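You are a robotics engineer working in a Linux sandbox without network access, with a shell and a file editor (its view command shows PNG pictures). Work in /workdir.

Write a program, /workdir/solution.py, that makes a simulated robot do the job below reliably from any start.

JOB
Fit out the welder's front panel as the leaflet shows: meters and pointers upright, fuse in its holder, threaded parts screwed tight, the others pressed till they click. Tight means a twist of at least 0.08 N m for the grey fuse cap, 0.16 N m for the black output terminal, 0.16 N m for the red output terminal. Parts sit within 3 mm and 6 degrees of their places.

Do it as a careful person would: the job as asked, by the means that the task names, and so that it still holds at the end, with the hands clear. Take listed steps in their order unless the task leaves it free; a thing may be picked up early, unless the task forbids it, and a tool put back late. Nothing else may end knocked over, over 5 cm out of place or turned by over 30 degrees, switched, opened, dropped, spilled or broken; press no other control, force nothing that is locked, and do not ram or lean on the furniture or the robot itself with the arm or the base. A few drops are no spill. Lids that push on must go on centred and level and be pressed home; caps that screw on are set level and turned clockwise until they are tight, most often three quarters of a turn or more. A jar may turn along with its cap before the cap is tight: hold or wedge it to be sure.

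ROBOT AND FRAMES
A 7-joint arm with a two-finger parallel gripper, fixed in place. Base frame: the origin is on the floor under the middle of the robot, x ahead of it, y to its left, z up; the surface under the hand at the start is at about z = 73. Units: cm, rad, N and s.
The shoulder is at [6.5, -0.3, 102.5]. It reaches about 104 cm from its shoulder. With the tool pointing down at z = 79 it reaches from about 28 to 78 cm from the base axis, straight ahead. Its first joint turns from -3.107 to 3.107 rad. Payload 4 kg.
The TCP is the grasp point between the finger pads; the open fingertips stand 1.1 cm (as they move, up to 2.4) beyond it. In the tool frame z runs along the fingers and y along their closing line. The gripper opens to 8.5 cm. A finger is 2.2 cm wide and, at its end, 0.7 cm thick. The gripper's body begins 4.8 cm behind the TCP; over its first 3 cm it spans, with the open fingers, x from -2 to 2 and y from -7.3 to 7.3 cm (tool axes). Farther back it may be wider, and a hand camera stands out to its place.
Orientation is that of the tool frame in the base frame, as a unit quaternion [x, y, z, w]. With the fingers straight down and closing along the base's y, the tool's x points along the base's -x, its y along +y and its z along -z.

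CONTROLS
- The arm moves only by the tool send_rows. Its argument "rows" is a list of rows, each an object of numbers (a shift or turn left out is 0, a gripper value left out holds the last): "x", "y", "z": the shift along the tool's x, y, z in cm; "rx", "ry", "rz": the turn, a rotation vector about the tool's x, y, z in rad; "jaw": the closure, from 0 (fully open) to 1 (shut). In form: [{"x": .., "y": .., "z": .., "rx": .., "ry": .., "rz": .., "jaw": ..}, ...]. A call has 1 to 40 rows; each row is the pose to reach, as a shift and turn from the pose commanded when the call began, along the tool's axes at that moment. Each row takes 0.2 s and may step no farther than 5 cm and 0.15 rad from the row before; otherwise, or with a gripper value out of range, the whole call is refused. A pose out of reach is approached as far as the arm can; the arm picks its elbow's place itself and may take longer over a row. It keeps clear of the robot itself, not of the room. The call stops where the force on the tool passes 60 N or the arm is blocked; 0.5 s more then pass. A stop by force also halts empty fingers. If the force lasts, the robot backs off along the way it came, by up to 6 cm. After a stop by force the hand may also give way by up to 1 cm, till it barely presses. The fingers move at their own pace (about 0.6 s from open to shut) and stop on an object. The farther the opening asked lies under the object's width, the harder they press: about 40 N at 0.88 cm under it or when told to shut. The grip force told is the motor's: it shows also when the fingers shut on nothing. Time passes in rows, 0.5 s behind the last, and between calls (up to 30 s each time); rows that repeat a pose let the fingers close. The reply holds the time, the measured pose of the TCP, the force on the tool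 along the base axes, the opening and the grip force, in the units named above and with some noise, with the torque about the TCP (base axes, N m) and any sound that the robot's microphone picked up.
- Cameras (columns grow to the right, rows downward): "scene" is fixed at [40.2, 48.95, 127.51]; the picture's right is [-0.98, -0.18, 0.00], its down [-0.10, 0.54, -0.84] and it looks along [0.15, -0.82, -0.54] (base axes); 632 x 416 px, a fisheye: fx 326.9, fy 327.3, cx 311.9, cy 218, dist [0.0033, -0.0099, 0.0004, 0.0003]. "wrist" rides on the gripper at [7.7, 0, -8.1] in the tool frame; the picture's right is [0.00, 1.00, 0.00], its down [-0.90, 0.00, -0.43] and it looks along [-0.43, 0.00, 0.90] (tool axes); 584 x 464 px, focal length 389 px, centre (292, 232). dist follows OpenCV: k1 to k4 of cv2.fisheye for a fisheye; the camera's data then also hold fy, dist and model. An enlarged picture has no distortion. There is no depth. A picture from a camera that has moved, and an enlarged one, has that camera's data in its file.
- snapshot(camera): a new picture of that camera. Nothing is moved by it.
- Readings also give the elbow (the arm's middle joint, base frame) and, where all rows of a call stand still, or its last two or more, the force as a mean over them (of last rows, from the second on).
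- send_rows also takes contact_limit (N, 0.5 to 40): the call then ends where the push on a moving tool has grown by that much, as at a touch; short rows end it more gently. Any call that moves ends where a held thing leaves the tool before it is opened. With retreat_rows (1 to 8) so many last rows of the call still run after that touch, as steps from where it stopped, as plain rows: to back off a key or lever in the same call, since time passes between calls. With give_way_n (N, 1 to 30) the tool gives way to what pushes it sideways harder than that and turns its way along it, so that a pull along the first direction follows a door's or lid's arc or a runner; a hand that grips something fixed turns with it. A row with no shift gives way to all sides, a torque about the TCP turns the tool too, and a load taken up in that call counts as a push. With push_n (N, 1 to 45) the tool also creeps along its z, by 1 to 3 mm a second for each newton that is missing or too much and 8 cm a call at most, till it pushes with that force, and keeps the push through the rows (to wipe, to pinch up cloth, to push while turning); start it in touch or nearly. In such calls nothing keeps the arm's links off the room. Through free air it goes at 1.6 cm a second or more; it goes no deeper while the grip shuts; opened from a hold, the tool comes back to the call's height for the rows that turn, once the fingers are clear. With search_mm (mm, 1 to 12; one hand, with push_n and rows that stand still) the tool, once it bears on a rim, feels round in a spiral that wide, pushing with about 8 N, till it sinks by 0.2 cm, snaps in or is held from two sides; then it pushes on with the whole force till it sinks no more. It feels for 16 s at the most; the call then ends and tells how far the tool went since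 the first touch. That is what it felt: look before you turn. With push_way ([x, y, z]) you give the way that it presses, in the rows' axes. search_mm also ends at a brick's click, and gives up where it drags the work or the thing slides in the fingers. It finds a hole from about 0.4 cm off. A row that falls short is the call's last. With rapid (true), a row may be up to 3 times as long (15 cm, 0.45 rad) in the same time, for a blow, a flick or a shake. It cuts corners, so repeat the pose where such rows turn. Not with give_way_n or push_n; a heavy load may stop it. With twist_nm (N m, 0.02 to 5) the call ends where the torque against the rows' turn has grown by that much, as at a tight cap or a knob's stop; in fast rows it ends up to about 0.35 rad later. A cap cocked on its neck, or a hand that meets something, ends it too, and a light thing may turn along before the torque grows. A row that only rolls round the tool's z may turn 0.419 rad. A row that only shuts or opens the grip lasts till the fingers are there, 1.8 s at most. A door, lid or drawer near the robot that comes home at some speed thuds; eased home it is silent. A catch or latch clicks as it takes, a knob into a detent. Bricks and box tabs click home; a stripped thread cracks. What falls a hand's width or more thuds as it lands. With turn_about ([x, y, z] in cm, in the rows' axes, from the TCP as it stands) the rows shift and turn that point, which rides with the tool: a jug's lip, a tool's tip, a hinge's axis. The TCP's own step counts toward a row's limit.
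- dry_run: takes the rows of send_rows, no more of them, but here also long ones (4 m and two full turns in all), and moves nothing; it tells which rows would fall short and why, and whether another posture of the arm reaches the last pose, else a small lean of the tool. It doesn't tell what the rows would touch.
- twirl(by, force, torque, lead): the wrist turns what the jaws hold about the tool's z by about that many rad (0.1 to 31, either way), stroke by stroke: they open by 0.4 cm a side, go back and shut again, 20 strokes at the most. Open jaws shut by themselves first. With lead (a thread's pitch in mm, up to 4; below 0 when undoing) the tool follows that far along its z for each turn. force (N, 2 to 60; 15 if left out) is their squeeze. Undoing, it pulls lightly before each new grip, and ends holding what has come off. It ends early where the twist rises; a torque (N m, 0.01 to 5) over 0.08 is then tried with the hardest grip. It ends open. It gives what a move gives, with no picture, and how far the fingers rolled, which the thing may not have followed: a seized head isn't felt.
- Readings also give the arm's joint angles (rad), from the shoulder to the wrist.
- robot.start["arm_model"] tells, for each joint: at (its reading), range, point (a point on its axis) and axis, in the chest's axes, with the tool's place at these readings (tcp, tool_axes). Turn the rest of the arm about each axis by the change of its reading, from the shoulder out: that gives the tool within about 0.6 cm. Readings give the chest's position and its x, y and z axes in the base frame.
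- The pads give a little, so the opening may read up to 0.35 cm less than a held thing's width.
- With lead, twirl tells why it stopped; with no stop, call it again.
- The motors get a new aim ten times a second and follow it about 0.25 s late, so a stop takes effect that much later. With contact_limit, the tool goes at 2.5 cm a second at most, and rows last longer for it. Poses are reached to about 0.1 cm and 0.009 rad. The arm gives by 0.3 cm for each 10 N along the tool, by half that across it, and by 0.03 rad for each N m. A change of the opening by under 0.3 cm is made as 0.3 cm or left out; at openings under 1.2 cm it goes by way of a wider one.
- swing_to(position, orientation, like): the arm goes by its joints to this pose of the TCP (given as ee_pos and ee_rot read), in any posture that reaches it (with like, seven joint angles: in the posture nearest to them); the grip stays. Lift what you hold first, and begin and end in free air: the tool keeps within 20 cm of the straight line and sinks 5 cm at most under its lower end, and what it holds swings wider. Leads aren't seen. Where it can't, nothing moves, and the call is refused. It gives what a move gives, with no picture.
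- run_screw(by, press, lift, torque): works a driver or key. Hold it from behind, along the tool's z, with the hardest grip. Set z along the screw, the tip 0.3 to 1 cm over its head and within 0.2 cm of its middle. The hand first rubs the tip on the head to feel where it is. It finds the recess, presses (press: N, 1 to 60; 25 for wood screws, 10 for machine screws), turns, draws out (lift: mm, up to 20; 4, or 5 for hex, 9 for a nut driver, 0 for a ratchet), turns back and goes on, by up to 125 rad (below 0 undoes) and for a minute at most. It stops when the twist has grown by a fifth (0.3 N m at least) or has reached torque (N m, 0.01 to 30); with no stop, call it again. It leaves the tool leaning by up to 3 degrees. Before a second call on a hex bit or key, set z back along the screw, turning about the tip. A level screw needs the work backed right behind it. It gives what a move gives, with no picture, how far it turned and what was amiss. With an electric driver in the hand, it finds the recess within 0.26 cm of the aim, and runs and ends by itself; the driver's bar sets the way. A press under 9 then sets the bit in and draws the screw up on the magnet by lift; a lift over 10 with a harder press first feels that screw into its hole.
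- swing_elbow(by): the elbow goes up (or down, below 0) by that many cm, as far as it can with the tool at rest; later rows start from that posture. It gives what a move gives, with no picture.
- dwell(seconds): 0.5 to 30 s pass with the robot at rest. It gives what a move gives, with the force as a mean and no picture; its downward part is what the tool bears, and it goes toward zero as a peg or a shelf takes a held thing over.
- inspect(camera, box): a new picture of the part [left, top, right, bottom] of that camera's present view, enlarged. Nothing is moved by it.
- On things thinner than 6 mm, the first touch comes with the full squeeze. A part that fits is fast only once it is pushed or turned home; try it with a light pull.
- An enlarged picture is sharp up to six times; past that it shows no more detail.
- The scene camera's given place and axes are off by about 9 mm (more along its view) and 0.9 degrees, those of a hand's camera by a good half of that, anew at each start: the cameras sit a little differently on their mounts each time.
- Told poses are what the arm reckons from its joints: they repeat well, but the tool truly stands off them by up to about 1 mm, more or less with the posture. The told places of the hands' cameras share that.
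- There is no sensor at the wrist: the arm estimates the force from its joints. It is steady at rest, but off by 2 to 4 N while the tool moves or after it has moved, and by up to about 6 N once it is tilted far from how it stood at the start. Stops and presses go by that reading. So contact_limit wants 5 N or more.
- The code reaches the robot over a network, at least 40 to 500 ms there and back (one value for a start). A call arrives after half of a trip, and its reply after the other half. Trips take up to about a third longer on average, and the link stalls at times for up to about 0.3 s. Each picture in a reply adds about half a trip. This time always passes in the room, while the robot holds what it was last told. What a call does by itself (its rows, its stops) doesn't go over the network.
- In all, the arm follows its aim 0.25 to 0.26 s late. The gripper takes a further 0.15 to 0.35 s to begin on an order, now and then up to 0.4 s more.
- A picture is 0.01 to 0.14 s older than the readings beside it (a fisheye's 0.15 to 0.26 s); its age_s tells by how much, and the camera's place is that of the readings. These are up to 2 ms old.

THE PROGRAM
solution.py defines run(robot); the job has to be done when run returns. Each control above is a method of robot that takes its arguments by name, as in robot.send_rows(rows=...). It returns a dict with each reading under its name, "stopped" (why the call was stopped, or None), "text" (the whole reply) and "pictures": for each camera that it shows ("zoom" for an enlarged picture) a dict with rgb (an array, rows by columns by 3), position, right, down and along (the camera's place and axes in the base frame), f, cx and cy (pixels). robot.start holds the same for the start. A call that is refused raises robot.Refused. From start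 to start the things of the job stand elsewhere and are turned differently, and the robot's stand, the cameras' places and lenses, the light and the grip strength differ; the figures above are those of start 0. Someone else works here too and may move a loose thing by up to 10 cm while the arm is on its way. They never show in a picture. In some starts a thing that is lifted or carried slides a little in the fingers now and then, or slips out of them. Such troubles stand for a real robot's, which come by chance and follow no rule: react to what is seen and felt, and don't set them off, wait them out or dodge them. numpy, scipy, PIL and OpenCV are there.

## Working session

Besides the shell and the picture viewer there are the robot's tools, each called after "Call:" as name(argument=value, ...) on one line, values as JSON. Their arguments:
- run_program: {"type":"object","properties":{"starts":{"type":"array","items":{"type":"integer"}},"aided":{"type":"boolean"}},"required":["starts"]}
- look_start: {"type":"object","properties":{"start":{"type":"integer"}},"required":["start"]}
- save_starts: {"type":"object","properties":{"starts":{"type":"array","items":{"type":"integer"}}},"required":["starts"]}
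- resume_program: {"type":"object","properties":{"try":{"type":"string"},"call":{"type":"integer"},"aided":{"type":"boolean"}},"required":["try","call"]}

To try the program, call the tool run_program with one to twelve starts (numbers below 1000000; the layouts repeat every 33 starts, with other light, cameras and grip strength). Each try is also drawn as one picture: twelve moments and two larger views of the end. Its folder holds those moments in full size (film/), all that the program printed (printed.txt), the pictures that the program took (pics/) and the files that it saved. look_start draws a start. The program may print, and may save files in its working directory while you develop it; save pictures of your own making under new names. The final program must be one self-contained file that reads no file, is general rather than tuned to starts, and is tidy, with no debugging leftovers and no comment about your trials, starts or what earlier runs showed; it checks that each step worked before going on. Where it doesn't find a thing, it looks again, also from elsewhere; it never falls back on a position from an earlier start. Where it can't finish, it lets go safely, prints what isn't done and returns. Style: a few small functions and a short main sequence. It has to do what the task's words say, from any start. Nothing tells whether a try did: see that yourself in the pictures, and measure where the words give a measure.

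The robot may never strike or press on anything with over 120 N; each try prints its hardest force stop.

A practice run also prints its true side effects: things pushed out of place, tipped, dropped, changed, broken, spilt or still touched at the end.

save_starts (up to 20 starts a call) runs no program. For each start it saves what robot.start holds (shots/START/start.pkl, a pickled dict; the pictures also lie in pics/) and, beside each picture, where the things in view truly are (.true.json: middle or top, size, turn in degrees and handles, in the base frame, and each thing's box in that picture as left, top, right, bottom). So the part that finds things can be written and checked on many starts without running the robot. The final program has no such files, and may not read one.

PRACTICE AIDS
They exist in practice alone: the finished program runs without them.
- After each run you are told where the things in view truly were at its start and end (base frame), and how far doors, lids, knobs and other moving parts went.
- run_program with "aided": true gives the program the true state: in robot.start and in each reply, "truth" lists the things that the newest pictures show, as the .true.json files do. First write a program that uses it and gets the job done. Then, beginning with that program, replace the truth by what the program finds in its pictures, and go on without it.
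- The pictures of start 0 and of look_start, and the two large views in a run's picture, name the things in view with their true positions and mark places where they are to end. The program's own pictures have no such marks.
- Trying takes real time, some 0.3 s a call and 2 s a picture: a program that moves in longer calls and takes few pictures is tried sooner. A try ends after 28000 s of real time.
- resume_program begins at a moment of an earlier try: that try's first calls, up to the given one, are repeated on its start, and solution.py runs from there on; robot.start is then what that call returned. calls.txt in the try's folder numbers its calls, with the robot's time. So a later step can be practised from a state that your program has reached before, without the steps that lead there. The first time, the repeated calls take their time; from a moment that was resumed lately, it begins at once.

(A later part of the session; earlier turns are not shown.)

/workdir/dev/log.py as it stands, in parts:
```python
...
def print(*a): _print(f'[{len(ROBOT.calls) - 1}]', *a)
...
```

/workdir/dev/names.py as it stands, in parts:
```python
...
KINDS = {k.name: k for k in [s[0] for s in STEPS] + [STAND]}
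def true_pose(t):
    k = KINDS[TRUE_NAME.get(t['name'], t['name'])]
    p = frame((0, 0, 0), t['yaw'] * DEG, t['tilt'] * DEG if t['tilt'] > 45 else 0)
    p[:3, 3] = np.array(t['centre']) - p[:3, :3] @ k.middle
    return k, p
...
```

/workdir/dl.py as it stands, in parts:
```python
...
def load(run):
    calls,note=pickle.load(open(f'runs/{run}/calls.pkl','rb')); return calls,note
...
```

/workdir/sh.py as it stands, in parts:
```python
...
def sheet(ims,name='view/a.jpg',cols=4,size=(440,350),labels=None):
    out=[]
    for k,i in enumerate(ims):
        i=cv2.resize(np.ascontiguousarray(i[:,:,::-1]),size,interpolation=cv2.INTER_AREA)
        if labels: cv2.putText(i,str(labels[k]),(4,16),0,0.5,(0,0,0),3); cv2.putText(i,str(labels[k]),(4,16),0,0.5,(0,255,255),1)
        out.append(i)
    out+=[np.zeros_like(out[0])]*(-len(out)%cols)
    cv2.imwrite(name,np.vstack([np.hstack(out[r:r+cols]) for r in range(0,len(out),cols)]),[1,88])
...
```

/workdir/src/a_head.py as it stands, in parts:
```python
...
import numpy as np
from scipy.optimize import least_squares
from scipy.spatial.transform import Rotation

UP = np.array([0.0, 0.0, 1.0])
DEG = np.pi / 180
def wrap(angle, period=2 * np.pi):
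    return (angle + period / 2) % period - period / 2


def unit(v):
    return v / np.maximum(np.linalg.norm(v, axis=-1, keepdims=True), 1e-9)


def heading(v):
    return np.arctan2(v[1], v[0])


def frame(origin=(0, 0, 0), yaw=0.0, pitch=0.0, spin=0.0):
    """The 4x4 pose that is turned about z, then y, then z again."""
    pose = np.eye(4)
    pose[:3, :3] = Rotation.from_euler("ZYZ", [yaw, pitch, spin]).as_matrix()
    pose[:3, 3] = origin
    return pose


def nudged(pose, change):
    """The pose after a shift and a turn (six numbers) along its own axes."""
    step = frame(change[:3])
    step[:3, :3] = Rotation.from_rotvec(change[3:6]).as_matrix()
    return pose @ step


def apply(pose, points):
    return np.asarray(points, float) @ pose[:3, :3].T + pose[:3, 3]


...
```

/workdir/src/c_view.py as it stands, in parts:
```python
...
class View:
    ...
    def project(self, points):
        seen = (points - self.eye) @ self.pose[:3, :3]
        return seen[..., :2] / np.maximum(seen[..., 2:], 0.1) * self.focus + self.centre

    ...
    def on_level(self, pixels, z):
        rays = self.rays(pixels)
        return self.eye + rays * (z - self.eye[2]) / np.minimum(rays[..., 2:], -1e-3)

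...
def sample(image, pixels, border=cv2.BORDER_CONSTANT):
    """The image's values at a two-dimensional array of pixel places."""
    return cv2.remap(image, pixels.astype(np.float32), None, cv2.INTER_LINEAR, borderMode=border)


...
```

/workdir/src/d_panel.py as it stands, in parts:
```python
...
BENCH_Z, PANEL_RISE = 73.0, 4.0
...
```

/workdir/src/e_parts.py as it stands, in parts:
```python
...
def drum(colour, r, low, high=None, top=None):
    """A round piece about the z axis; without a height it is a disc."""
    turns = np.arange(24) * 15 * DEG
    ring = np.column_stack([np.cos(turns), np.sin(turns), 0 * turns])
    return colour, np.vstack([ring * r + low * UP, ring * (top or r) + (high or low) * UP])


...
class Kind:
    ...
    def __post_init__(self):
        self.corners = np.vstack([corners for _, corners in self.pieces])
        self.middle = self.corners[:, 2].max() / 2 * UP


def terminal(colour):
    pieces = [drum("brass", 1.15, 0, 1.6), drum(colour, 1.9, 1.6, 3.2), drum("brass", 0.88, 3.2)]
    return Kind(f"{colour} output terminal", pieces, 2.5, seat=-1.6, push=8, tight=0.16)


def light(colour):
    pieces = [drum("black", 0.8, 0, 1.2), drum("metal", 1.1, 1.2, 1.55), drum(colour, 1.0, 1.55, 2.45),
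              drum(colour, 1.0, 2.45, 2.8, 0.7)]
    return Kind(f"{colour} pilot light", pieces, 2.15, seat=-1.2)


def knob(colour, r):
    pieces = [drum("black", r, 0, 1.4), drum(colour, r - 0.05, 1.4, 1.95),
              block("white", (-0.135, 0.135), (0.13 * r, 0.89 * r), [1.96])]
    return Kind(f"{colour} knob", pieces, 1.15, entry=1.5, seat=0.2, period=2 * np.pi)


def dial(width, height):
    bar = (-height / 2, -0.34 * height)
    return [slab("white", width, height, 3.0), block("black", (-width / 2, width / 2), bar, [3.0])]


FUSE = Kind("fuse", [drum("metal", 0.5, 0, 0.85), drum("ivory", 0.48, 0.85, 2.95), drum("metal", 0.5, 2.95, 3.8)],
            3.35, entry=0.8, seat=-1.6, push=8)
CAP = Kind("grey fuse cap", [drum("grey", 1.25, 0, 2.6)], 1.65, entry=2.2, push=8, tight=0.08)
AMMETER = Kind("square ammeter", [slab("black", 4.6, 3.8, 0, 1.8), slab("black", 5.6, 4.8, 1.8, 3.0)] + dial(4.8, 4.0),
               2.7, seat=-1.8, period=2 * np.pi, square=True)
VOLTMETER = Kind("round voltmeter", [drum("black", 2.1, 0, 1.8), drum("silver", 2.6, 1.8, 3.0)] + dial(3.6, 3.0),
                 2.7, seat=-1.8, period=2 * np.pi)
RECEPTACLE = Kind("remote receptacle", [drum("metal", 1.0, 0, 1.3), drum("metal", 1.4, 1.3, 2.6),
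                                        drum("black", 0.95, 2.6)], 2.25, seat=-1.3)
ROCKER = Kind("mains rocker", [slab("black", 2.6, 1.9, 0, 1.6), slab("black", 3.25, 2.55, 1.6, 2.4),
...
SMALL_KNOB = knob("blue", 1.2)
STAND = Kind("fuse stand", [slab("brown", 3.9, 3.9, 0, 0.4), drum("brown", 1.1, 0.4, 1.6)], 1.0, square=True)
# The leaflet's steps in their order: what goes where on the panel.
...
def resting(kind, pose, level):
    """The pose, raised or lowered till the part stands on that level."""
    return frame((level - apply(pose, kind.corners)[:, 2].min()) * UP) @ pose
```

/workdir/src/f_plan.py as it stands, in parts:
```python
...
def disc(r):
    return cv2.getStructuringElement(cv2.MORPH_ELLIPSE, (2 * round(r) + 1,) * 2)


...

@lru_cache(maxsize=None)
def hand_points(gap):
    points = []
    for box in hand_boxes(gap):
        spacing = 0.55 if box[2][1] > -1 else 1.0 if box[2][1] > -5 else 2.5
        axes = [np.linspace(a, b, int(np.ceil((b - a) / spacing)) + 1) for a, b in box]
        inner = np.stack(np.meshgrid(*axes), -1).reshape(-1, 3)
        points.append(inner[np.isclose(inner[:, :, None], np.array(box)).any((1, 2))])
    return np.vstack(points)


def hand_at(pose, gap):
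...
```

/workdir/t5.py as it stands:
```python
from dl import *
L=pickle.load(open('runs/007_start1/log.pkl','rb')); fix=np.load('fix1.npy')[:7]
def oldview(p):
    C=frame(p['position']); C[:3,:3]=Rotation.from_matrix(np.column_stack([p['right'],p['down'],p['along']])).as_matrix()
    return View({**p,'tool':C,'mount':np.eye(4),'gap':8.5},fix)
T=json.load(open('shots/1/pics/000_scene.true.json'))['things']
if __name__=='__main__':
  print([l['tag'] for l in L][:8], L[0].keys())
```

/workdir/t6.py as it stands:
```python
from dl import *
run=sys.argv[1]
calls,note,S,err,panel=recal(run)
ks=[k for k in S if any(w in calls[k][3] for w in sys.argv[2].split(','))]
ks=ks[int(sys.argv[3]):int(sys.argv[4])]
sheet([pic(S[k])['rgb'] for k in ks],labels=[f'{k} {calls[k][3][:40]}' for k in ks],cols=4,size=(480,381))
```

View /workdir/view/a.jpg

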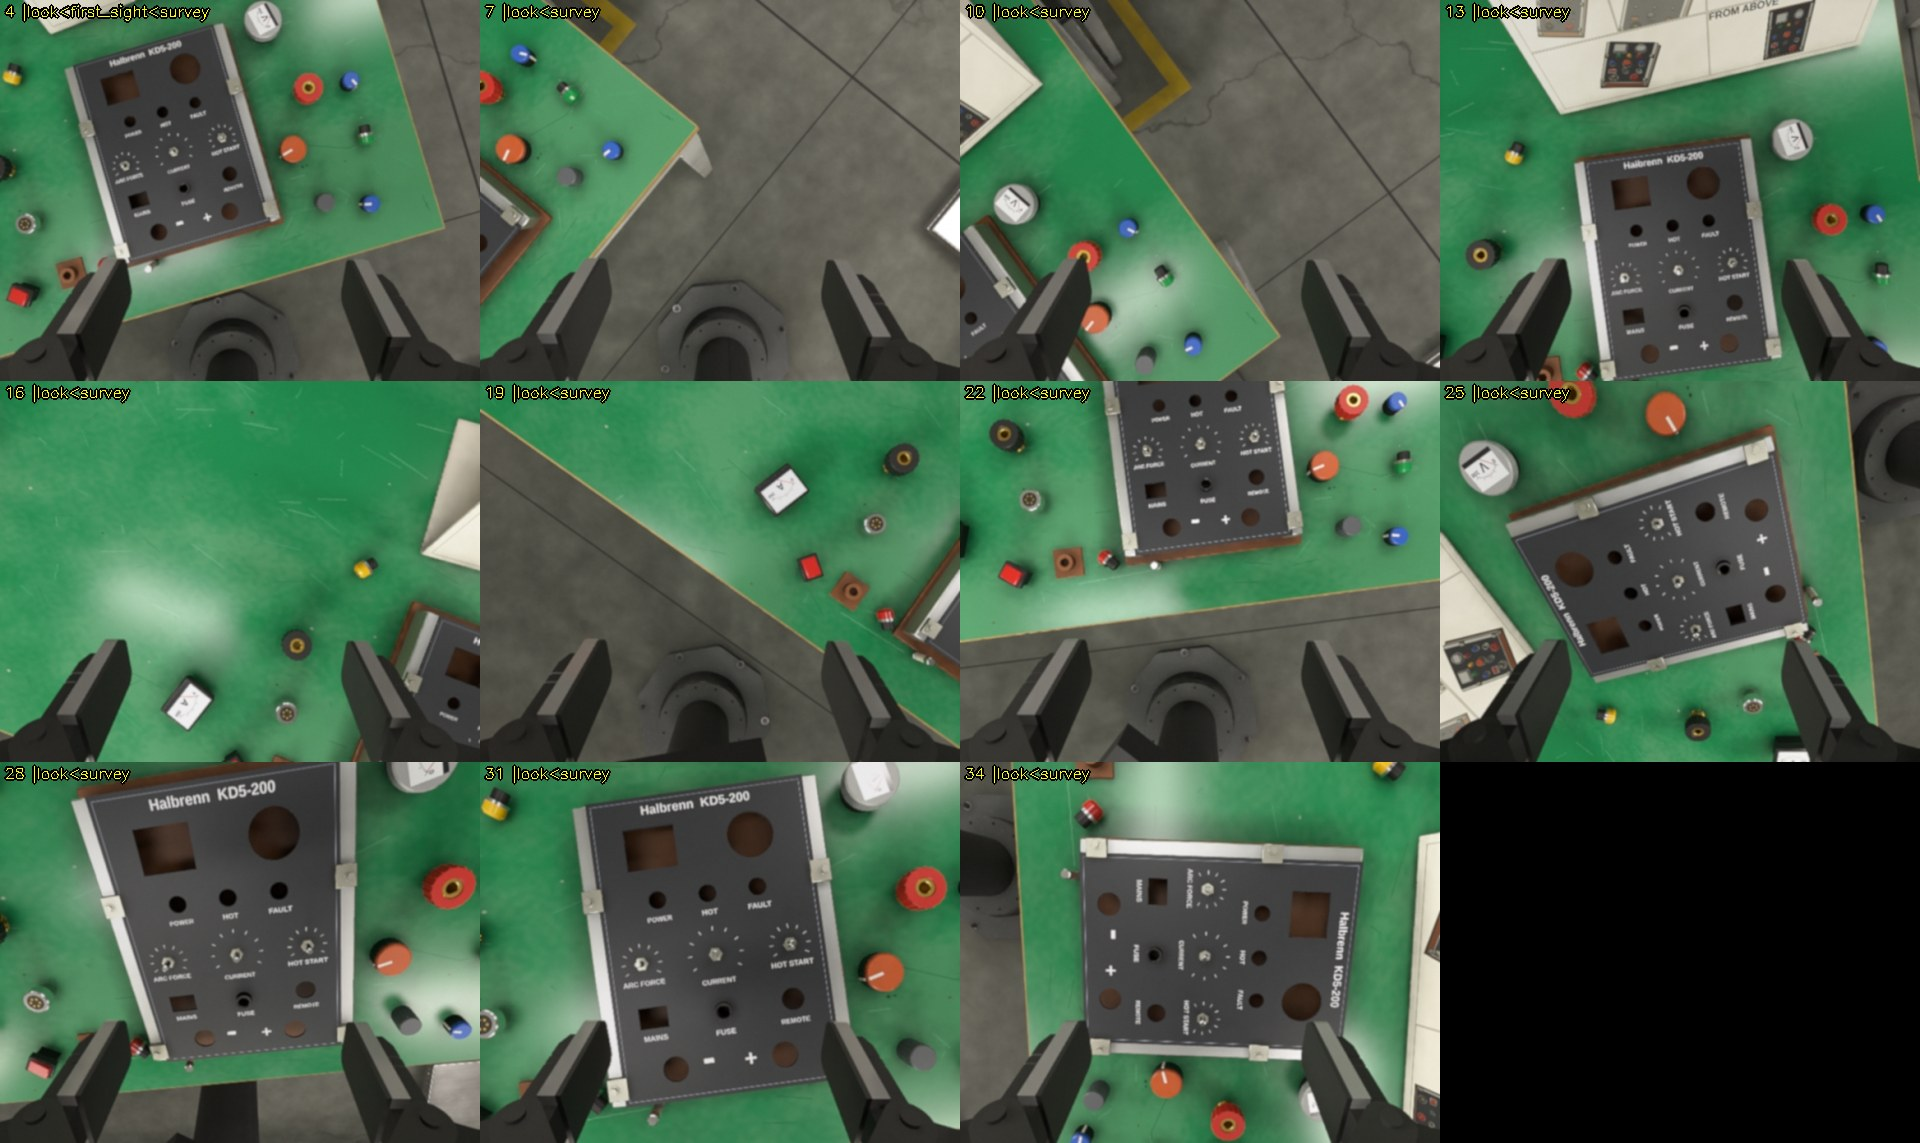

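```bash
cd /workdir && python t6.py 013_start11 aim_at,line_up,set_down 0 24
```

```text
(no output)
```

View /workdir/view/a.jpg

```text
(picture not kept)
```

```bash
cd /workdir && cat slides.py; python slides.py 013_start11 013_start3 013_start22 013_start29 012_start0 012_start7 2>&1 | cut -c1-170 | head -70
```

```text
from dl import *
for run in sys.argv[1:]:
    calls,note=load(run); ref=None; n=0
    for i,(name,kw,r,tag) in enumerate(calls):
        if 'ee_pos' not in r: continue
        part,where=tag.split('|') if '|' in tag else ('','')
        tr=[t for t in r.get('truth',[]) if TRUE_NAME.get(t['name'],t['name'])==part]
        if not tr: continue
        t=min(tr,key=lambda t:np.linalg.norm(np.array(t['centre'])-r['ee_pos'])); p=apply(inverse(tool_of(r)),t['centre'])
        if where.startswith('lift<take') and ref is None: ref=prev; n+=1
        if ref is not None and ('let_go' in where or 'screw' in where or 'search' in where or 'aim_at' in where): ref=None
        if ref is not None and np.linalg.norm(p-ref)>0.2: print(run,i,'lift#',n,part,where[:20],(p-ref).round(2),'tilt',t['tilt'],'gap',r['finger_gap']); ref=p
        prev=p
    print(run,'lifts',n)
013_start11 152 lift# 8 green pilot light travel<set_down [0.11 0.18 0.07] tilt 0 gap 2.16
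013_start11 180 lift# 10 yellow pilot light travel<set_down [ 0.2   0.16 -0.01] tilt 0 gap 2.2
013_start11 208 lift# 12 red pilot light travel<set_down [0.19 0.1  0.02] tilt 1 gap 2.0
013_start11 400 lift# 21 blue knob press<insert [-0.11  0.2   0.02] tilt 0 gap 2.36
013_start11 lifts 21
013_start3 73 lift# 3 black output terminal travel<line_up<inser [0.07 0.12 1.16] tilt 1 gap 3.75
013_start3 75 lift# 3 black output terminal travel<line_up<inser [-3.21 -7.79  2.66] tilt 126 gap 0.0
013_start3 76 lift# 3 black output terminal set_gap<check_hold<t [-7.21 -3.49  3.3 ] tilt 63 gap 0.0
013_start3 88 lift# 4 black output terminal set_down [0.31 0.31 0.55] tilt 82 gap 3.29
013_start3 110 lift# 5 black output terminal set_down [0.   0.05 0.23] tilt 69 gap 3.2
013_start3 lifts 9
013_start22 lifts 9
013_start29 101 lift# 4 red output terminal lift<take [-0.   -0.01  0.64] tilt 1 gap 3.77
013_start29 102 lift# 4 red output terminal travel<line_up<inser [-0.89 -2.59  6.3 ] tilt 90 gap 0.0
013_start29 103 lift# 4 red output terminal set_gap<check_hold<t [-1.33 -0.05 -0.01] tilt 90 gap 0.0
013_start29 196 lift# 11 red output terminal travel<set_down [ 13.04 -32.26  77.88] tilt 142 gap 0.0
013_start29 197 lift# 11 red output terminal set_gap<check_hold<t [-22.63 -92.77  15.41] tilt 105 gap 0.0
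013_start29 lifts 11
012_start0 lifts 8
012_start7 lifts 0
```

```bash
cd /workdir && python - <<'E'
import json,numpy as np,collections
for s in range(33):
    T={}
    for c in ('scene','wrist'):
        for t in json.load(open(f'shots/{s}/pics/000_{c}.true.json'))['things']: T[t['name']+str(np.round(t['centre'],0))]=t
    f=[t for t in T.values() if t['name']=='panel fuse']; st=[t for t in T.values() if t['name']=='fuse stand']
    print(s,len(T),[(t['centre'],t['tilt']) for t in f],[t['centre'] for t in st],[(t['name'],t['tilt']) for t in T.values() if t.get('tilt',0)>5 and 'light' not in t['name']])
E
```

```text
0 15 [([31.5, 3.6, 74.9], 0)] [[37.0, 32.5, 73.8]] []
1 15 [([64.6, 23.1, 74.9], 0)] [[42.0, 22.5, 73.8]] []
2 13 [] [] []
3 14 [([68.7, -31.1, 74.9], 0)] [] []
4 14 [([51.7, 27.8, 74.9], 0)] [] []
5 15 [([38.1, 42.9, 74.9], 0)] [[24.4, 35.0, 73.8]] []
6 14 [([48.2, 24.0, 74.9], 0)] [] []
7 15 [([51.9, 19.2, 73.5], 90)] [] [('panel fuse', 90)]
8 15 [([53.2, 26.4, 74.9], 0)] [[42.0, 27.5, 73.8]] []
9 13 [] [] []
10 15 [([46.9, 38.5, 74.9], 0)] [[31.5, 27.9, 73.8]] []
11 15 [([38.6, 32.0, 74.9], 0)] [[31.4, 42.1, 73.8]] []
12 15 [([46.0, 27.0, 74.9], 0)] [] []
13 13 [([43.5, 15.7, 74.9], 0)] [[47.0, 22.5, 73.8]] []
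14 16 [([37.8, 34.2, 74.9], 0)] [[42.0, 37.5, 73.8]] []
15 15 [([45.9, -4.8, 74.9], 0)] [[52.0, 22.5, 73.8]] []
16 15 [([75.8, 37.6, 74.9], 0)] [[42.0, 37.5, 73.8]] []
17 15 [([49.3, 40.1, 74.9], 0)] [[42.0, 47.5, 73.8]] []
18 14 [] [[3.2, 56.2, 73.8]] []
19 13 [] [] []
20 16 [([66.3, 12.5, 74.9], 0)] [[37.0, 22.5, 73.8]] []
21 15 [([57.9, 29.6, 74.9], 0)] [[52.0, 27.5, 73.8]] []
22 15 [([62.3, -3.6, 74.9], 0)] [[38.5, 20.9, 73.8]] []
23 13 [([52.9, -13.6, 74.9], 0)] [[52.7, -6.7, 73.8]] []
24 15 [([17.4, 53.9, 74.9], 0)] [[10.2, 49.1, 73.8]] []
25 13 [([55.1, 17.4, 74.9], 0)] [] []
26 15 [([36.0, 10.7, 74.9], 0)] [[42.0, 32.5, 73.8]] []
27 15 [([62.5, 29.1, 74.9], 0)] [[42.0, 32.5, 73.8]] []
28 15 [([32.4, 28.9, 74.9], 0)] [[31.5, 35.0, 73.8]] []
29 14 [([47.8, 21.0, 74.9], 0)] [] []
30 14 [([62.5, 28.0, 74.9], 0)] [] []
31 15 [([35.9, 23.8, 74.9], 0)] [[42.0, 22.5, 73.8]] []
32 15 [([41.5, 4.2, 74.9], 0)] [[47.0, 37.5, 73.8]] []
```

```bash
cd /workdir
python - <<'E'
import cv2,numpy as np,time
print(cv2.__version__, cv2.getNumThreads())
a=np.random.rand(100,100,7).astype(np.float32); b=a[20:70,25:70].copy()
t=time.time()
for _ in range(100): r=cv2.matchTemplate(a,b,cv2.TM_CCORR)
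print(r.shape,(time.time()-t)*10,'ms', r[20,25],(b*b).sum())
for lt in (cv2.LINE_8,cv2.LINE_AA):
  for R in (8,20):
    m=np.zeros((100,100),np.uint8); th=np.arange(48)*np.pi/24; p=np.c_[np.cos(th),np.sin(th)]*R+[50.3,50.1]
    cv2.fillConvexPoly(m,np.rint(p*16).astype(np.int32),255,lt,4)
    y,x=np.indices(m.shape); print(lt,R,np.sqrt(m.sum()/255/np.pi),(m*x).sum()/m.sum(),(m*y).sum()/m.sum())
E
cat > t7.py <<'E'
from t5 import *
ims=[];lab=[]
for l in L:
    if '|' not in l['tag']: continue
    p=list(l['pictures'].values())[0]; ims.append(p['rgb']); lab.append(l['tag'])
print(len(ims),lab)
sheet(ims,labels=lab,cols=6,size=(320,254))
E
python t7.py
```

```text
4.12.0 2
(51, 56) 5.036766529083252 ms 5248.7495 5248.749
8 8 8.500373177909337 50.25550660792952 50.070484581497794
8 20 20.466944330257718 50.28419452887538 50.067629179331306
16 8 8.635212762589916 50.310482790946836 50.0971273603857
16 20 20.602744932009276 50.30837999341269 50.0922752082059
29 ['panel fuse|top', 'panel fuse|side', 'square ammeter|top', 'round voltmeter|top', 'round voltmeter|side', 'green pilot light|top', 'green pilot light|side', 'yellow pilot light|top', 'yellow pilot light|side', 'red pilot light|top', 'red pilot light|side', 'large orange knob|top', 'large orange knob|side', 'small blue knob|top', 'small blue knob|side', 'small blue knob|top', 'small blue knob|side', 'red mains rocker|top', 'red mains rocker|side', 'remote receptacle|top', 'remote receptacle|side', 'grey fuse cap|top', 'grey fuse cap|side', 'black output terminal|top', 'black output terminal|side', 'red output terminal|top', 'red output terminal|side', 'fuse stand|top', 'fuse stand|side']
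```

View /workdir/view/a.jpg

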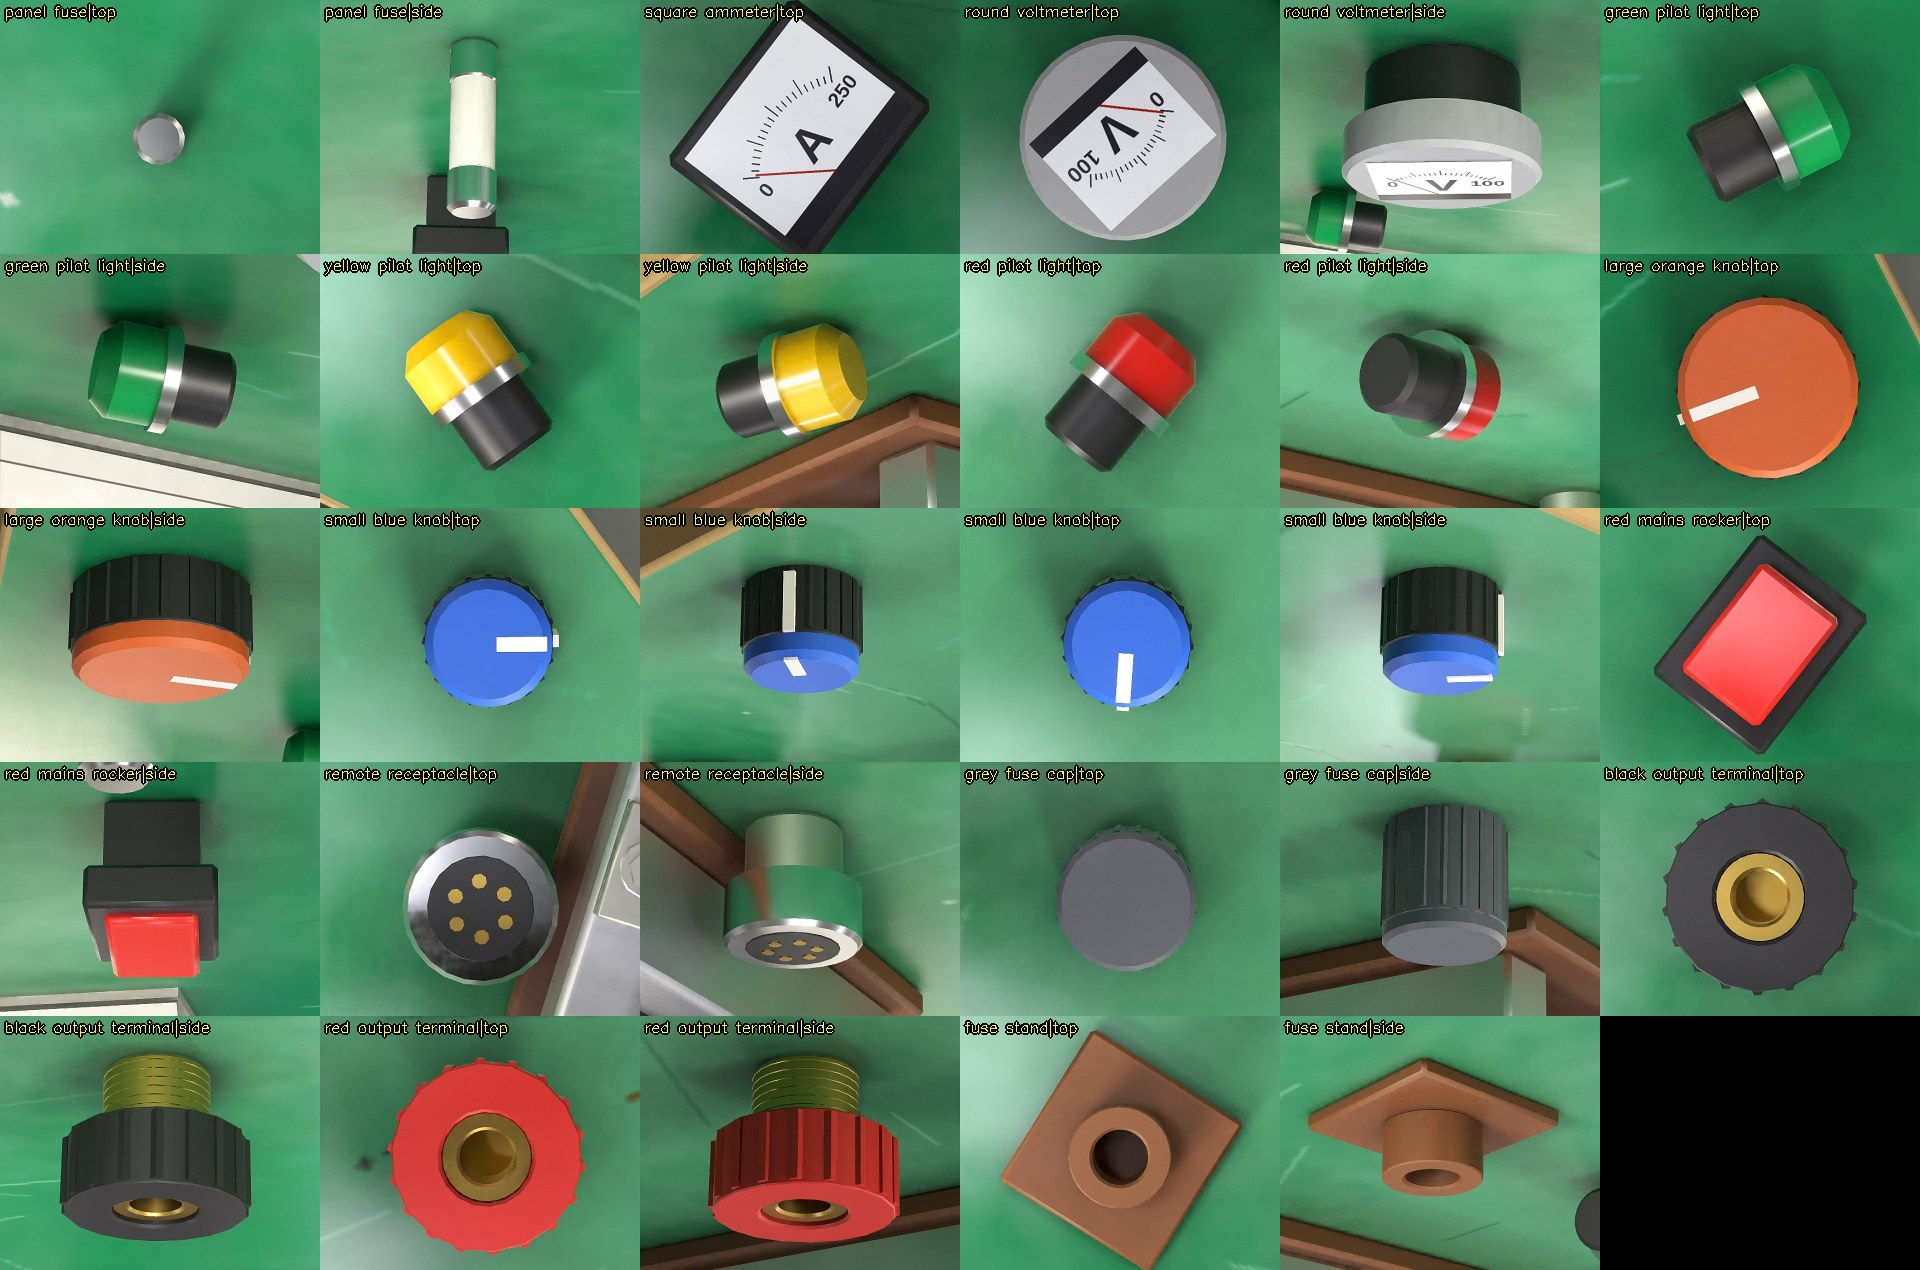

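```bash
cd /workdir && python - <<'E'
import re
s=open('src/a_head.py').read()
s=s.replace("from scipy.optimize import least_squares\n","from scipy.fft import irfft2, next_fast_len, rfft2\nfrom scipy.ndimage import gaussian_filter\nfrom scipy.optimize import least_squares\n")
s=s.replace('''    pose = np.eye(4)
    pose[:3, :3] = Rotation.from_euler("ZYZ", [yaw, pitch, spin]).as_matrix()
    pose[:3, 3] = origin
    return pose
''','''    pose = np.eye(4)
    pose[:3, :3] = turn(yaw * UP) @ turn([0, pitch, 0]) @ turn(spin * UP)
    pose[:3, 3] = origin
    return pose
'''.replace('turn(','rotation('))
s=s.replace('''def frame(origin''','''def rotation(vector):
    return cv2.Rodrigues(np.asarray(vector, float))[0]


def frame(origin''')
s=s.replace("Rotation.from_rotvec(change[3:6]).as_matrix()","rotation(change[3:6])")
open('src/a_head.py','w').write(s)
s=open('src/e_parts.py').read()
s=s.replace('''        self.middle = self.corners[:, 2].max() / 2 * UP
''','''        self.middle = self.corners[:, 2].max() / 2 * UP
        self.size = np.linalg.norm(self.corners - self.middle, axis=1).max()
''')
s=s.replace('''drum(colour, 1.9, 1.6, 3.2), drum("brass", 0.88, 3.2)]''','''drum(colour, 1.9, 1.6, 3.2), drum(colour, 1.85, 3.2),
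              drum("brass", 0.88, 3.2)]''')
s=s.replace('''              drum(colour, 1.0, 2.45, 2.8, 0.7)]''','''              drum(colour, 1.0, 2.45, 2.8, 0.7), drum(colour, 0.7, 2.8)]''')
s=s.replace('''drum(colour, r - 0.05, 1.4, 1.95),
''','''drum(colour, r - 0.05, 1.4, 1.95), drum(colour, r - 0.1, 1.95),
''')
s=s.replace('''FUSE = Kind("fuse", [drum("metal", 0.5, 0, 0.85), drum("ivory", 0.48, 0.85, 2.95), drum("metal", 0.5, 2.95, 3.8)],
            3.35''','''FUSE = Kind("fuse", [drum("metal", 0.5, 0, 0.85), drum("ivory", 0.48, 0.85, 2.95), drum("metal", 0.5, 2.95, 3.8),
                     drum("silver", 0.45, 3.8)], 3.35''')
s=s.replace('''[drum("grey", 1.25, 0, 2.6)], 1.65,''','''[drum("black", 0.9, 0), drum("grey", 1.25, 0, 2.6), drum("grey", 1.2, 2.6)],
           1.65,''')
s=s.replace('''                                        drum("black", 0.95, 2.6)]''','''                                        drum("silver", 1.35, 2.6), drum("pins", 0.95, 2.6)]''')
s=s.replace('''drum("silver", 2.6, 1.8, 3.0)] + dial(3.6, 3.0),
                 2.7''','''drum("silver", 2.6, 1.8, 3.0), drum("silver", 2.55, 3.0)]
                 + dial(3.6, 3.0), 2.7''')
s=s.replace('''drum("brown", 1.1, 0.4, 1.6)], 1.0, square=True)''','''drum("brown", 1.1, 0.4, 1.6), drum("black", 0.6, 1.6)],
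             1.0, square=True)''')
s+='''

@lru_cache(maxsize=None)
def stances(kind):
    """The (pitch, spin) pairs in which a part of this kind can come to rest."""
    found = [(0.0, 0.0), (np.pi, 0.0)]
    for spin in np.arange(4 if kind.square else 1) * 90 * DEG:
        outline = cv2.convexHull(apply(frame(spin=spin), kind.corners)[:, ::2].astype(np.float32))[:, 0]
        found += [(np.arctan2(z, x), spin) for x, z in np.roll(outline, -1, 0) - outline if z > 0.65]
    return found
'''
open('src/e_parts.py','w').write(s)
E
cat > src/g_see.py <<'E'


# ---------------------------------------------------------------- seeing the parts

# Each colour when the panel shows a grey of 70, and how widely its brightness varies.
COLOURS = {"bench": (40, 130, 75, 0.45), "panel": (60, 60, 61, 0.7), "black": (26, 27, 26, 1.0),
           "grey": (78, 80, 80, 0.9), "silver": (180, 180, 176, 0.7), "metal": (120, 125, 118, 1.6),
           "white": (240, 238, 234, 0.4), "ivory": (205, 205, 185, 0.8), "brass": (130, 100, 30, 1.3),
           "pins": (75, 70, 55, 1.1), "brown": (125, 80, 54, 0.7), "red": (185, 42, 36, 0.7),
           "orange": (205, 98, 55, 0.5), "yellow": (220, 185, 30, 0.6), "green": (25, 120, 55, 0.6),
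           "blue": (55, 95, 185, 0.6)}
CLUTTER = {"panel": 0.4, "grey": 0.15, "silver": 0.1, "white": 0.1, "brown": 0.1, "metal": 0.1, "bench": 0.05}
# What lies behind a pixel.
HIDDEN, ON_BENCH, ON_PANEL, ELSEWHERE = range(4)
EDGE_WEIGHT = 0.6


def colour_odds(gain):
    """For each colour, the log odds that a pixel shows it rather than the ground, by ground and pixel value."""
    rng, count, density = np.random.default_rng(0), 150000, {}
    for name, (*base, spread) in COLOURS.items():
        light = (np.array(base) / 255) ** 2.2 * rng.lognormal(0, spread, (count, 1))
        light += rng.lognormal(-4.2, 1.6, (count, 1)) * (1 + 1.5 * (name == "bench"))
        light *= np.array([0.3, 1.0, 0.45]) ** rng.exponential(0.35 * spread, (count, 1))
        shown = 255 * light ** (1 / 2.2) * rng.lognormal(0, 0.05, (count, 3)) / gain
        counts = np.histogramdd(np.minimum(shown, 255), 32, [(0, 256)] * 3)[0]
        density[name] = gaussian_filter(counts, 0.6) / count + 2e-6
    clutter = sum(share * density[name] for name, share in CLUTTER.items())
    return {name: np.clip(np.log(own / [own, density["bench"], clutter, clutter]), -2, 2).astype(np.float32)
            for name, own in density.items()}


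def green(rgb):
    r, g, b = np.moveaxis(rgb.astype(np.float32), -1, 0)
    return (g > 1.2 * r + 5) & (g > 1.1 * b + 5)


def edges(image):
    """Two channels that tell the direction of the edges, strongest on their crests."""
    image = cv2.GaussianBlur(image, (0, 0), 0.7)
    dx, dy = cv2.Sobel(image, -1, 1, 0, scale=1 / 8), cv2.Sobel(image, -1, 0, 1, scale=1 / 8)
    xx, yy, xy = (np.einsum("ijk,ijk->ij", a, b) for a, b in ((dx, dx), (dy, dy), (dx, dy)))
    return np.dstack([xx - yy, 2 * xy]) / (cv2.dilate(xx + yy, np.ones((3, 3))) + 0.05)[..., None]


def fill(image, pixels, value, line=cv2.LINE_8):
    outline = cv2.convexHull(np.rint(np.clip(pixels, -4000, 4000) * 16).astype(np.int32))
    return cv2.fillConvexPoly(image, outline, value, line, 4)


def drawing_order(view, kind, pose):
    """The kind's pieces by number, each before those that may hide it."""
    eye = pose[:3, 2] @ (view.eye - pose[:3, 3])
    return np.argsort([-max(c[0, 2] - eye, eye - c[-1, 2]) for _, c in kind.pieces], kind="stable")


class Match:
    """The piece of a picture round a point, in which poses of one kind of part are rated."""

    def __init__(self, view, ground, odds, kind, centre, reach, finest=24):
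        self.view, self.kind, self.reach = view, kind, reach
        depth = (centre - view.eye) @ view.pose[:3, 2]
        self.scale = min(view.focus / depth, finest)
        self.zoom = self.scale * depth / view.focus
        self.side = next_fast_len(int(2 * self.scale * (kind.size + reach) * np.linalg.norm(centre - view.eye) / depth) + 6)
        self.corner = view.project(centre) - self.side / 2 / self.zoom
        pixels = self.corner + np.indices((self.side,) * 2).T / self.zoom
        rgb, ground = sample(view.rgb, pixels, cv2.BORDER_REPLICATE), sample(ground, np.rint(pixels))
        self.open = (ground != HIDDEN).astype(np.float32)
        colours = [odds[colour][(ground, *np.moveaxis(rgb >> 3, 2, 0))] / self.scale ** 2 for colour, _ in kind.pieces]
        self.evidence = np.dstack(colours + [edges(np.sqrt(rgb, dtype=np.float32)) * self.open[..., None] * EDGE_WEIGHT / self.scale])

    def draw(self, pose):
        """Which share of each pixel each piece covers, and the edges between them."""
        shares = np.zeros((self.side, self.side, len(self.kind.pieces)), np.float32)
        free = np.ones_like(self.open)
        for n in drawing_order(self.view, self.kind, pose)[::-1]:
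            pixels = (self.view.project(apply(pose, self.kind.pieces[n][1])) - self.corner) * self.zoom
            pixels -= 0.6 * unit(pixels - pixels.mean(0))
            shares[..., n] = share = free * fill(np.zeros(free.shape, np.uint8), pixels, 255, cv2.LINE_AA) / 255
            free -= share
        return np.dstack([shares, edges(10 * shares)])

    def score(self, pose):
        return np.vdot(self.evidence, self.draw(pose))

    def rating(self, pose):
        """The share of the part that is in sight, and the share of a perfect score that it gets there."""
        drawn = self.draw(pose)
        area, outline = drawn[..., :-2].sum(2), (drawn[..., -2:] ** 2).sum(2)
        perfect = np.vdot(self.open, 2 * area / self.scale ** 2 + EDGE_WEIGHT * outline / self.scale)
        return np.vdot(self.open, area) / max(area.sum(), 1), np.vdot(self.evidence, drawn) / max(perfect, 1)

    def slid(self, poses):
        """Each pose with its score, after sliding it on its level to where it fits best."""
        spectrum, steps = rfft2(self.evidence, axes=(0, 1)), int(self.reach * self.scale)
        for pose in poses:
            scores = irfft2((spectrum * rfft2(self.draw(pose), axes=(0, 1)).conj()).sum(2), self.open.shape)
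            _, score, _, best = cv2.minMaxLoc(np.roll(scores, (steps, steps), (0, 1))[:2 * steps + 1, :2 * steps + 1])
            centre = apply(pose, self.kind.middle)
            pixel = self.view.project(centre) + (np.array(best) - steps) / self.zoom
            yield score, frame(self.view.on_level(pixel, centre[2]) - centre) @ pose


def climb(score, steps, halvings=3):
    """The change, a number for each step, at which the score stops growing."""
    change, best, steps = np.zeros(len(steps)), score(np.zeros(len(steps))), np.diag(steps)[np.nonzero(steps)]
    for _ in range(halvings + 1):
        for _ in range(8):
            before = best
            for step in np.vstack([steps, -steps]):
                value = score(change + step)
                if value > best:
                    best, change = value, change + step
            if best == before:
                break
        steps = steps / 2
    return change


def lying_poses(kind, centre, level):
    """The ways in which a part may rest with its middle at this point."""
    for pitch, spin in stances(kind):
        plain = pitch in (0, np.pi) and not kind.square
        for yaw in np.arange(1 if plain else 12) * 30 * DEG:
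            pose = frame((0, 0, 0), yaw, pitch, spin)
            yield resting(kind, frame(centre - apply(pose, kind.middle)) @ pose, level)


def best_spin(match, pose):
    """The pose, turned about its axis to where the pointer or dial fits best."""
    spins = np.arange(0, 2 * np.pi, np.pi if match.kind.square else 10 * DEG)
    return max((pose @ frame(spin=spin) for spin in spins), key=match.score)


def settle(match, pose):
    """The resting pose, shifted and turned till it fits the picture best."""
    kind, centre = match.kind, apply(pose, match.kind.middle)

    def moved(change):
        return frame(centre + np.r_[change[:2], 0], change[2]) @ frame(-centre) @ pose

    turns = kind.square or abs(pose[2, 2]) < 0.99
    pose = moved(climb(lambda change: match.score(moved(change)), [0.12, 0.12, 8 * DEG * turns], 2))
    if kind.period and pose[2, 2] > 0.99:
        pose, centre = best_spin(match, pose), apply(pose, kind.middle)
        pose = moved(climb(lambda change: match.score(moved(change)), [0.06, 0.06, 3 * DEG], 2))
    return pose


def seeds(view, ground):
    """Pixels round which the ground is not plain, the plainest last."""
    smooth = np.sqrt(cv2.medianBlur(view.rgb, 5), dtype=np.float32)
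    steps = cv2.morphologyEx(smooth, cv2.MORPH_GRADIENT, np.ones((3, 3))).max(2)
    scale = view.focus / np.linalg.norm(view.on_level(view.centre, BENCH_Z) - view.eye)
    busy = cv2.GaussianBlur(np.clip(steps - 0.8, 0, 2) * cv2.erode(ground, disc(2)), (0, 0), 0.9 * scale) * scale
    rows, columns = np.nonzero((busy == cv2.dilate(busy, np.ones((int(2 * scale),) * 2))) & (busy > 0.5))
    return np.column_stack([columns, rows])[np.argsort(-busy[rows, columns])]
E
cat > t8.py <<'E'
from t5 import *
odds=colour_odds(np.ones(3))
for k in KINDS.values(): print(k.name,round(k.size,2),[(round(p/DEG),round(s/DEG)) for p,s in stances(k)][2:])
def overlay(v,kind,pose,half=None,size=320):
    m=Match(v,np.ones(v.rgb.shape[:2],np.uint8),odds,kind,apply(pose,kind.middle),0.1,finest=1000)
    pix=m.corner+np.indices((m.side,)*2).T/m.zoom; im=sample(v.rgb,pix); d=m.draw(pose)
    e=np.linalg.norm(d[...,-2:],axis=2)>0.9; im[e]=(255,0,255)
    return im
if __name__=='__main__':
  ims=[];lab=[]
  for l in L:
    if '|' not in l['tag']: continue
    p=list(l['pictures'].values())[0]; v=oldview(p); name=l['tag'].split('|')[0]
    c=[true_pose(t) for t in T if t['name']==name]
    if not c: continue
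    kind,pose=min(c,key=lambda kp:np.linalg.norm(v.project(kp[1][:3,3])-[292,232]))
    pose=resting(kind,frame([-.16,-.06,0])@pose,73)
    m=Match(v,np.ones(v.rgb.shape[:2],np.uint8),odds,kind,apply(pose,kind.middle),0.6)
    t=time.time(); new=settle(m,pose); print(l['tag'],(new[:3,3]-pose[:3,3]).round(2),round(wrap(heading(new[:3,1])-heading(pose[:3,1]))/DEG,1),np.round(m.rating(new),2),round(time.time()-t,2))
    ims.append(overlay(v,kind,new)); lab.append(l['tag'])
  sheet(ims,labels=lab,cols=6,size=(330,330))
E
python t8.py
```

```text
fuse 1.96 [(90, 0)]
grey fuse cap 1.8 [(90, 0)]
black output terminal 2.48 [(65, 0), (90, 0)]
red output terminal 2.48 [(65, 0), (90, 0)]
square ammeter 3.98 [(74, 0), (90, 0), (74, 90), (90, 90), (74, 180), (90, 180), (74, 270), (90, 270)]
round voltmeter 3.0 [(74, 0), (90, 0)]
green pilot light 1.61 [(96, 0), (76, 0)]
yellow pilot light 1.61 [(96, 0), (76, 0)]
red pilot light 1.61 [(96, 0), (76, 0)]
remote receptacle 1.91 [(73, 0), (90, 0)]
mains rocker 2.25 [(79, 0), (90, 0), (79, 90), (90, 90), (79, 180), (90, 180), (79, 270), (90, 270)]
blue knob 1.55 [(90, 0)]
orange knob 2.14 [(90, 0)]
fuse stand 2.87 [(125, 0), (125, 90), (125, 180), (125, 270)]
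panel fuse|top [-0.03 -0.03  0.  ] 0.0 [1.   0.73] 0.04
panel fuse|side [ 0.03 -0.09  0.  ] 0.0 [1.   0.53] 0.08
square ammeter|top [0.03 0.02 0.  ] 0.0 [0.99 0.86] 0.24
round voltmeter|top [-0.02  0.06  0.  ] 0.0 [1.   0.86] 0.24
round voltmeter|side [0.06 0.06 0.  ] 0.0 [1.  0.8] 0.22
green pilot light|top [-0.03 -0.03  0.  ] 0.0 [1.   0.55] 0.04
green pilot light|side [0.03 0.   0.  ] 0.0 [1.   0.48] 0.04
yellow pilot light|top [-0.03  0.    0.  ] 0.0 [1.   0.69] 0.04
yellow pilot light|side [ 0.06 -0.12  0.  ] 0.0 [1.   0.62] 0.05
red pilot light|top [-0.06 -0.03  0.  ] 0.0 [1.   0.75] 0.05
red pilot light|side [-0.06 -0.06  0.  ] 0.0 [1.   0.61] 0.05
large orange knob|top [-0.03 -0.04  0.  ] -0.8 [1.   0.84] 0.15
large orange knob|side [0.06 0.03 0.  ] 0.0 [1.   0.81] 0.13
small blue knob|top [0.03 0.   0.  ] 0.7 [1.   0.73] 0.07
small blue knob|side [ 0.06 -0.02  0.  ] 0.7 [1.   0.72] 0.07
small blue knob|top [ 0.06 -0.03  0.  ] 0.0 [1.   0.72] 0.07
small blue knob|side [ 0.09 -0.03  0.  ] 2.3 [1.   0.78] 0.07
red mains rocker|top [0.02 0.   0.  ] 0.8 [1.   0.92] 0.05
red mains rocker|side [ 0.   -0.02  0.  ] 0.0 [1.   0.79] 0.08
remote receptacle|top [ 0.   -0.03  0.  ] 0.0 [1.   0.69] 0.02
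remote receptacle|side [ 0.03 -0.06  0.  ] 0.0 [1.   0.38] 0.03
grey fuse cap|top [-0.03  0.03  0.  ] 0.0 [1.   0.86] 0.02
grey fuse cap|side [ 0.   -0.12  0.  ] 0.0 [1.   0.83] 0.02
black output terminal|top [ 0.06 -0.03  0.  ] 0.0 [1.  0.8] 0.03
black output terminal|side [0. 0. 0.] 0.0 [1.   0.79] 0.02
red output terminal|top [ 0.   -0.03  0.  ] 0.0 [1.   0.79] 0.03
red output terminal|side [0.03 0.03 0.  ] 0.0 [1.   0.81] 0.03
fuse stand|top [-0.03 -0.03  0.  ] 0.0 [1.   0.92] 0.05
fuse stand|side [ 0.06 -0.12  0.  ] 0.0 [1.   0.89] 0.05
```

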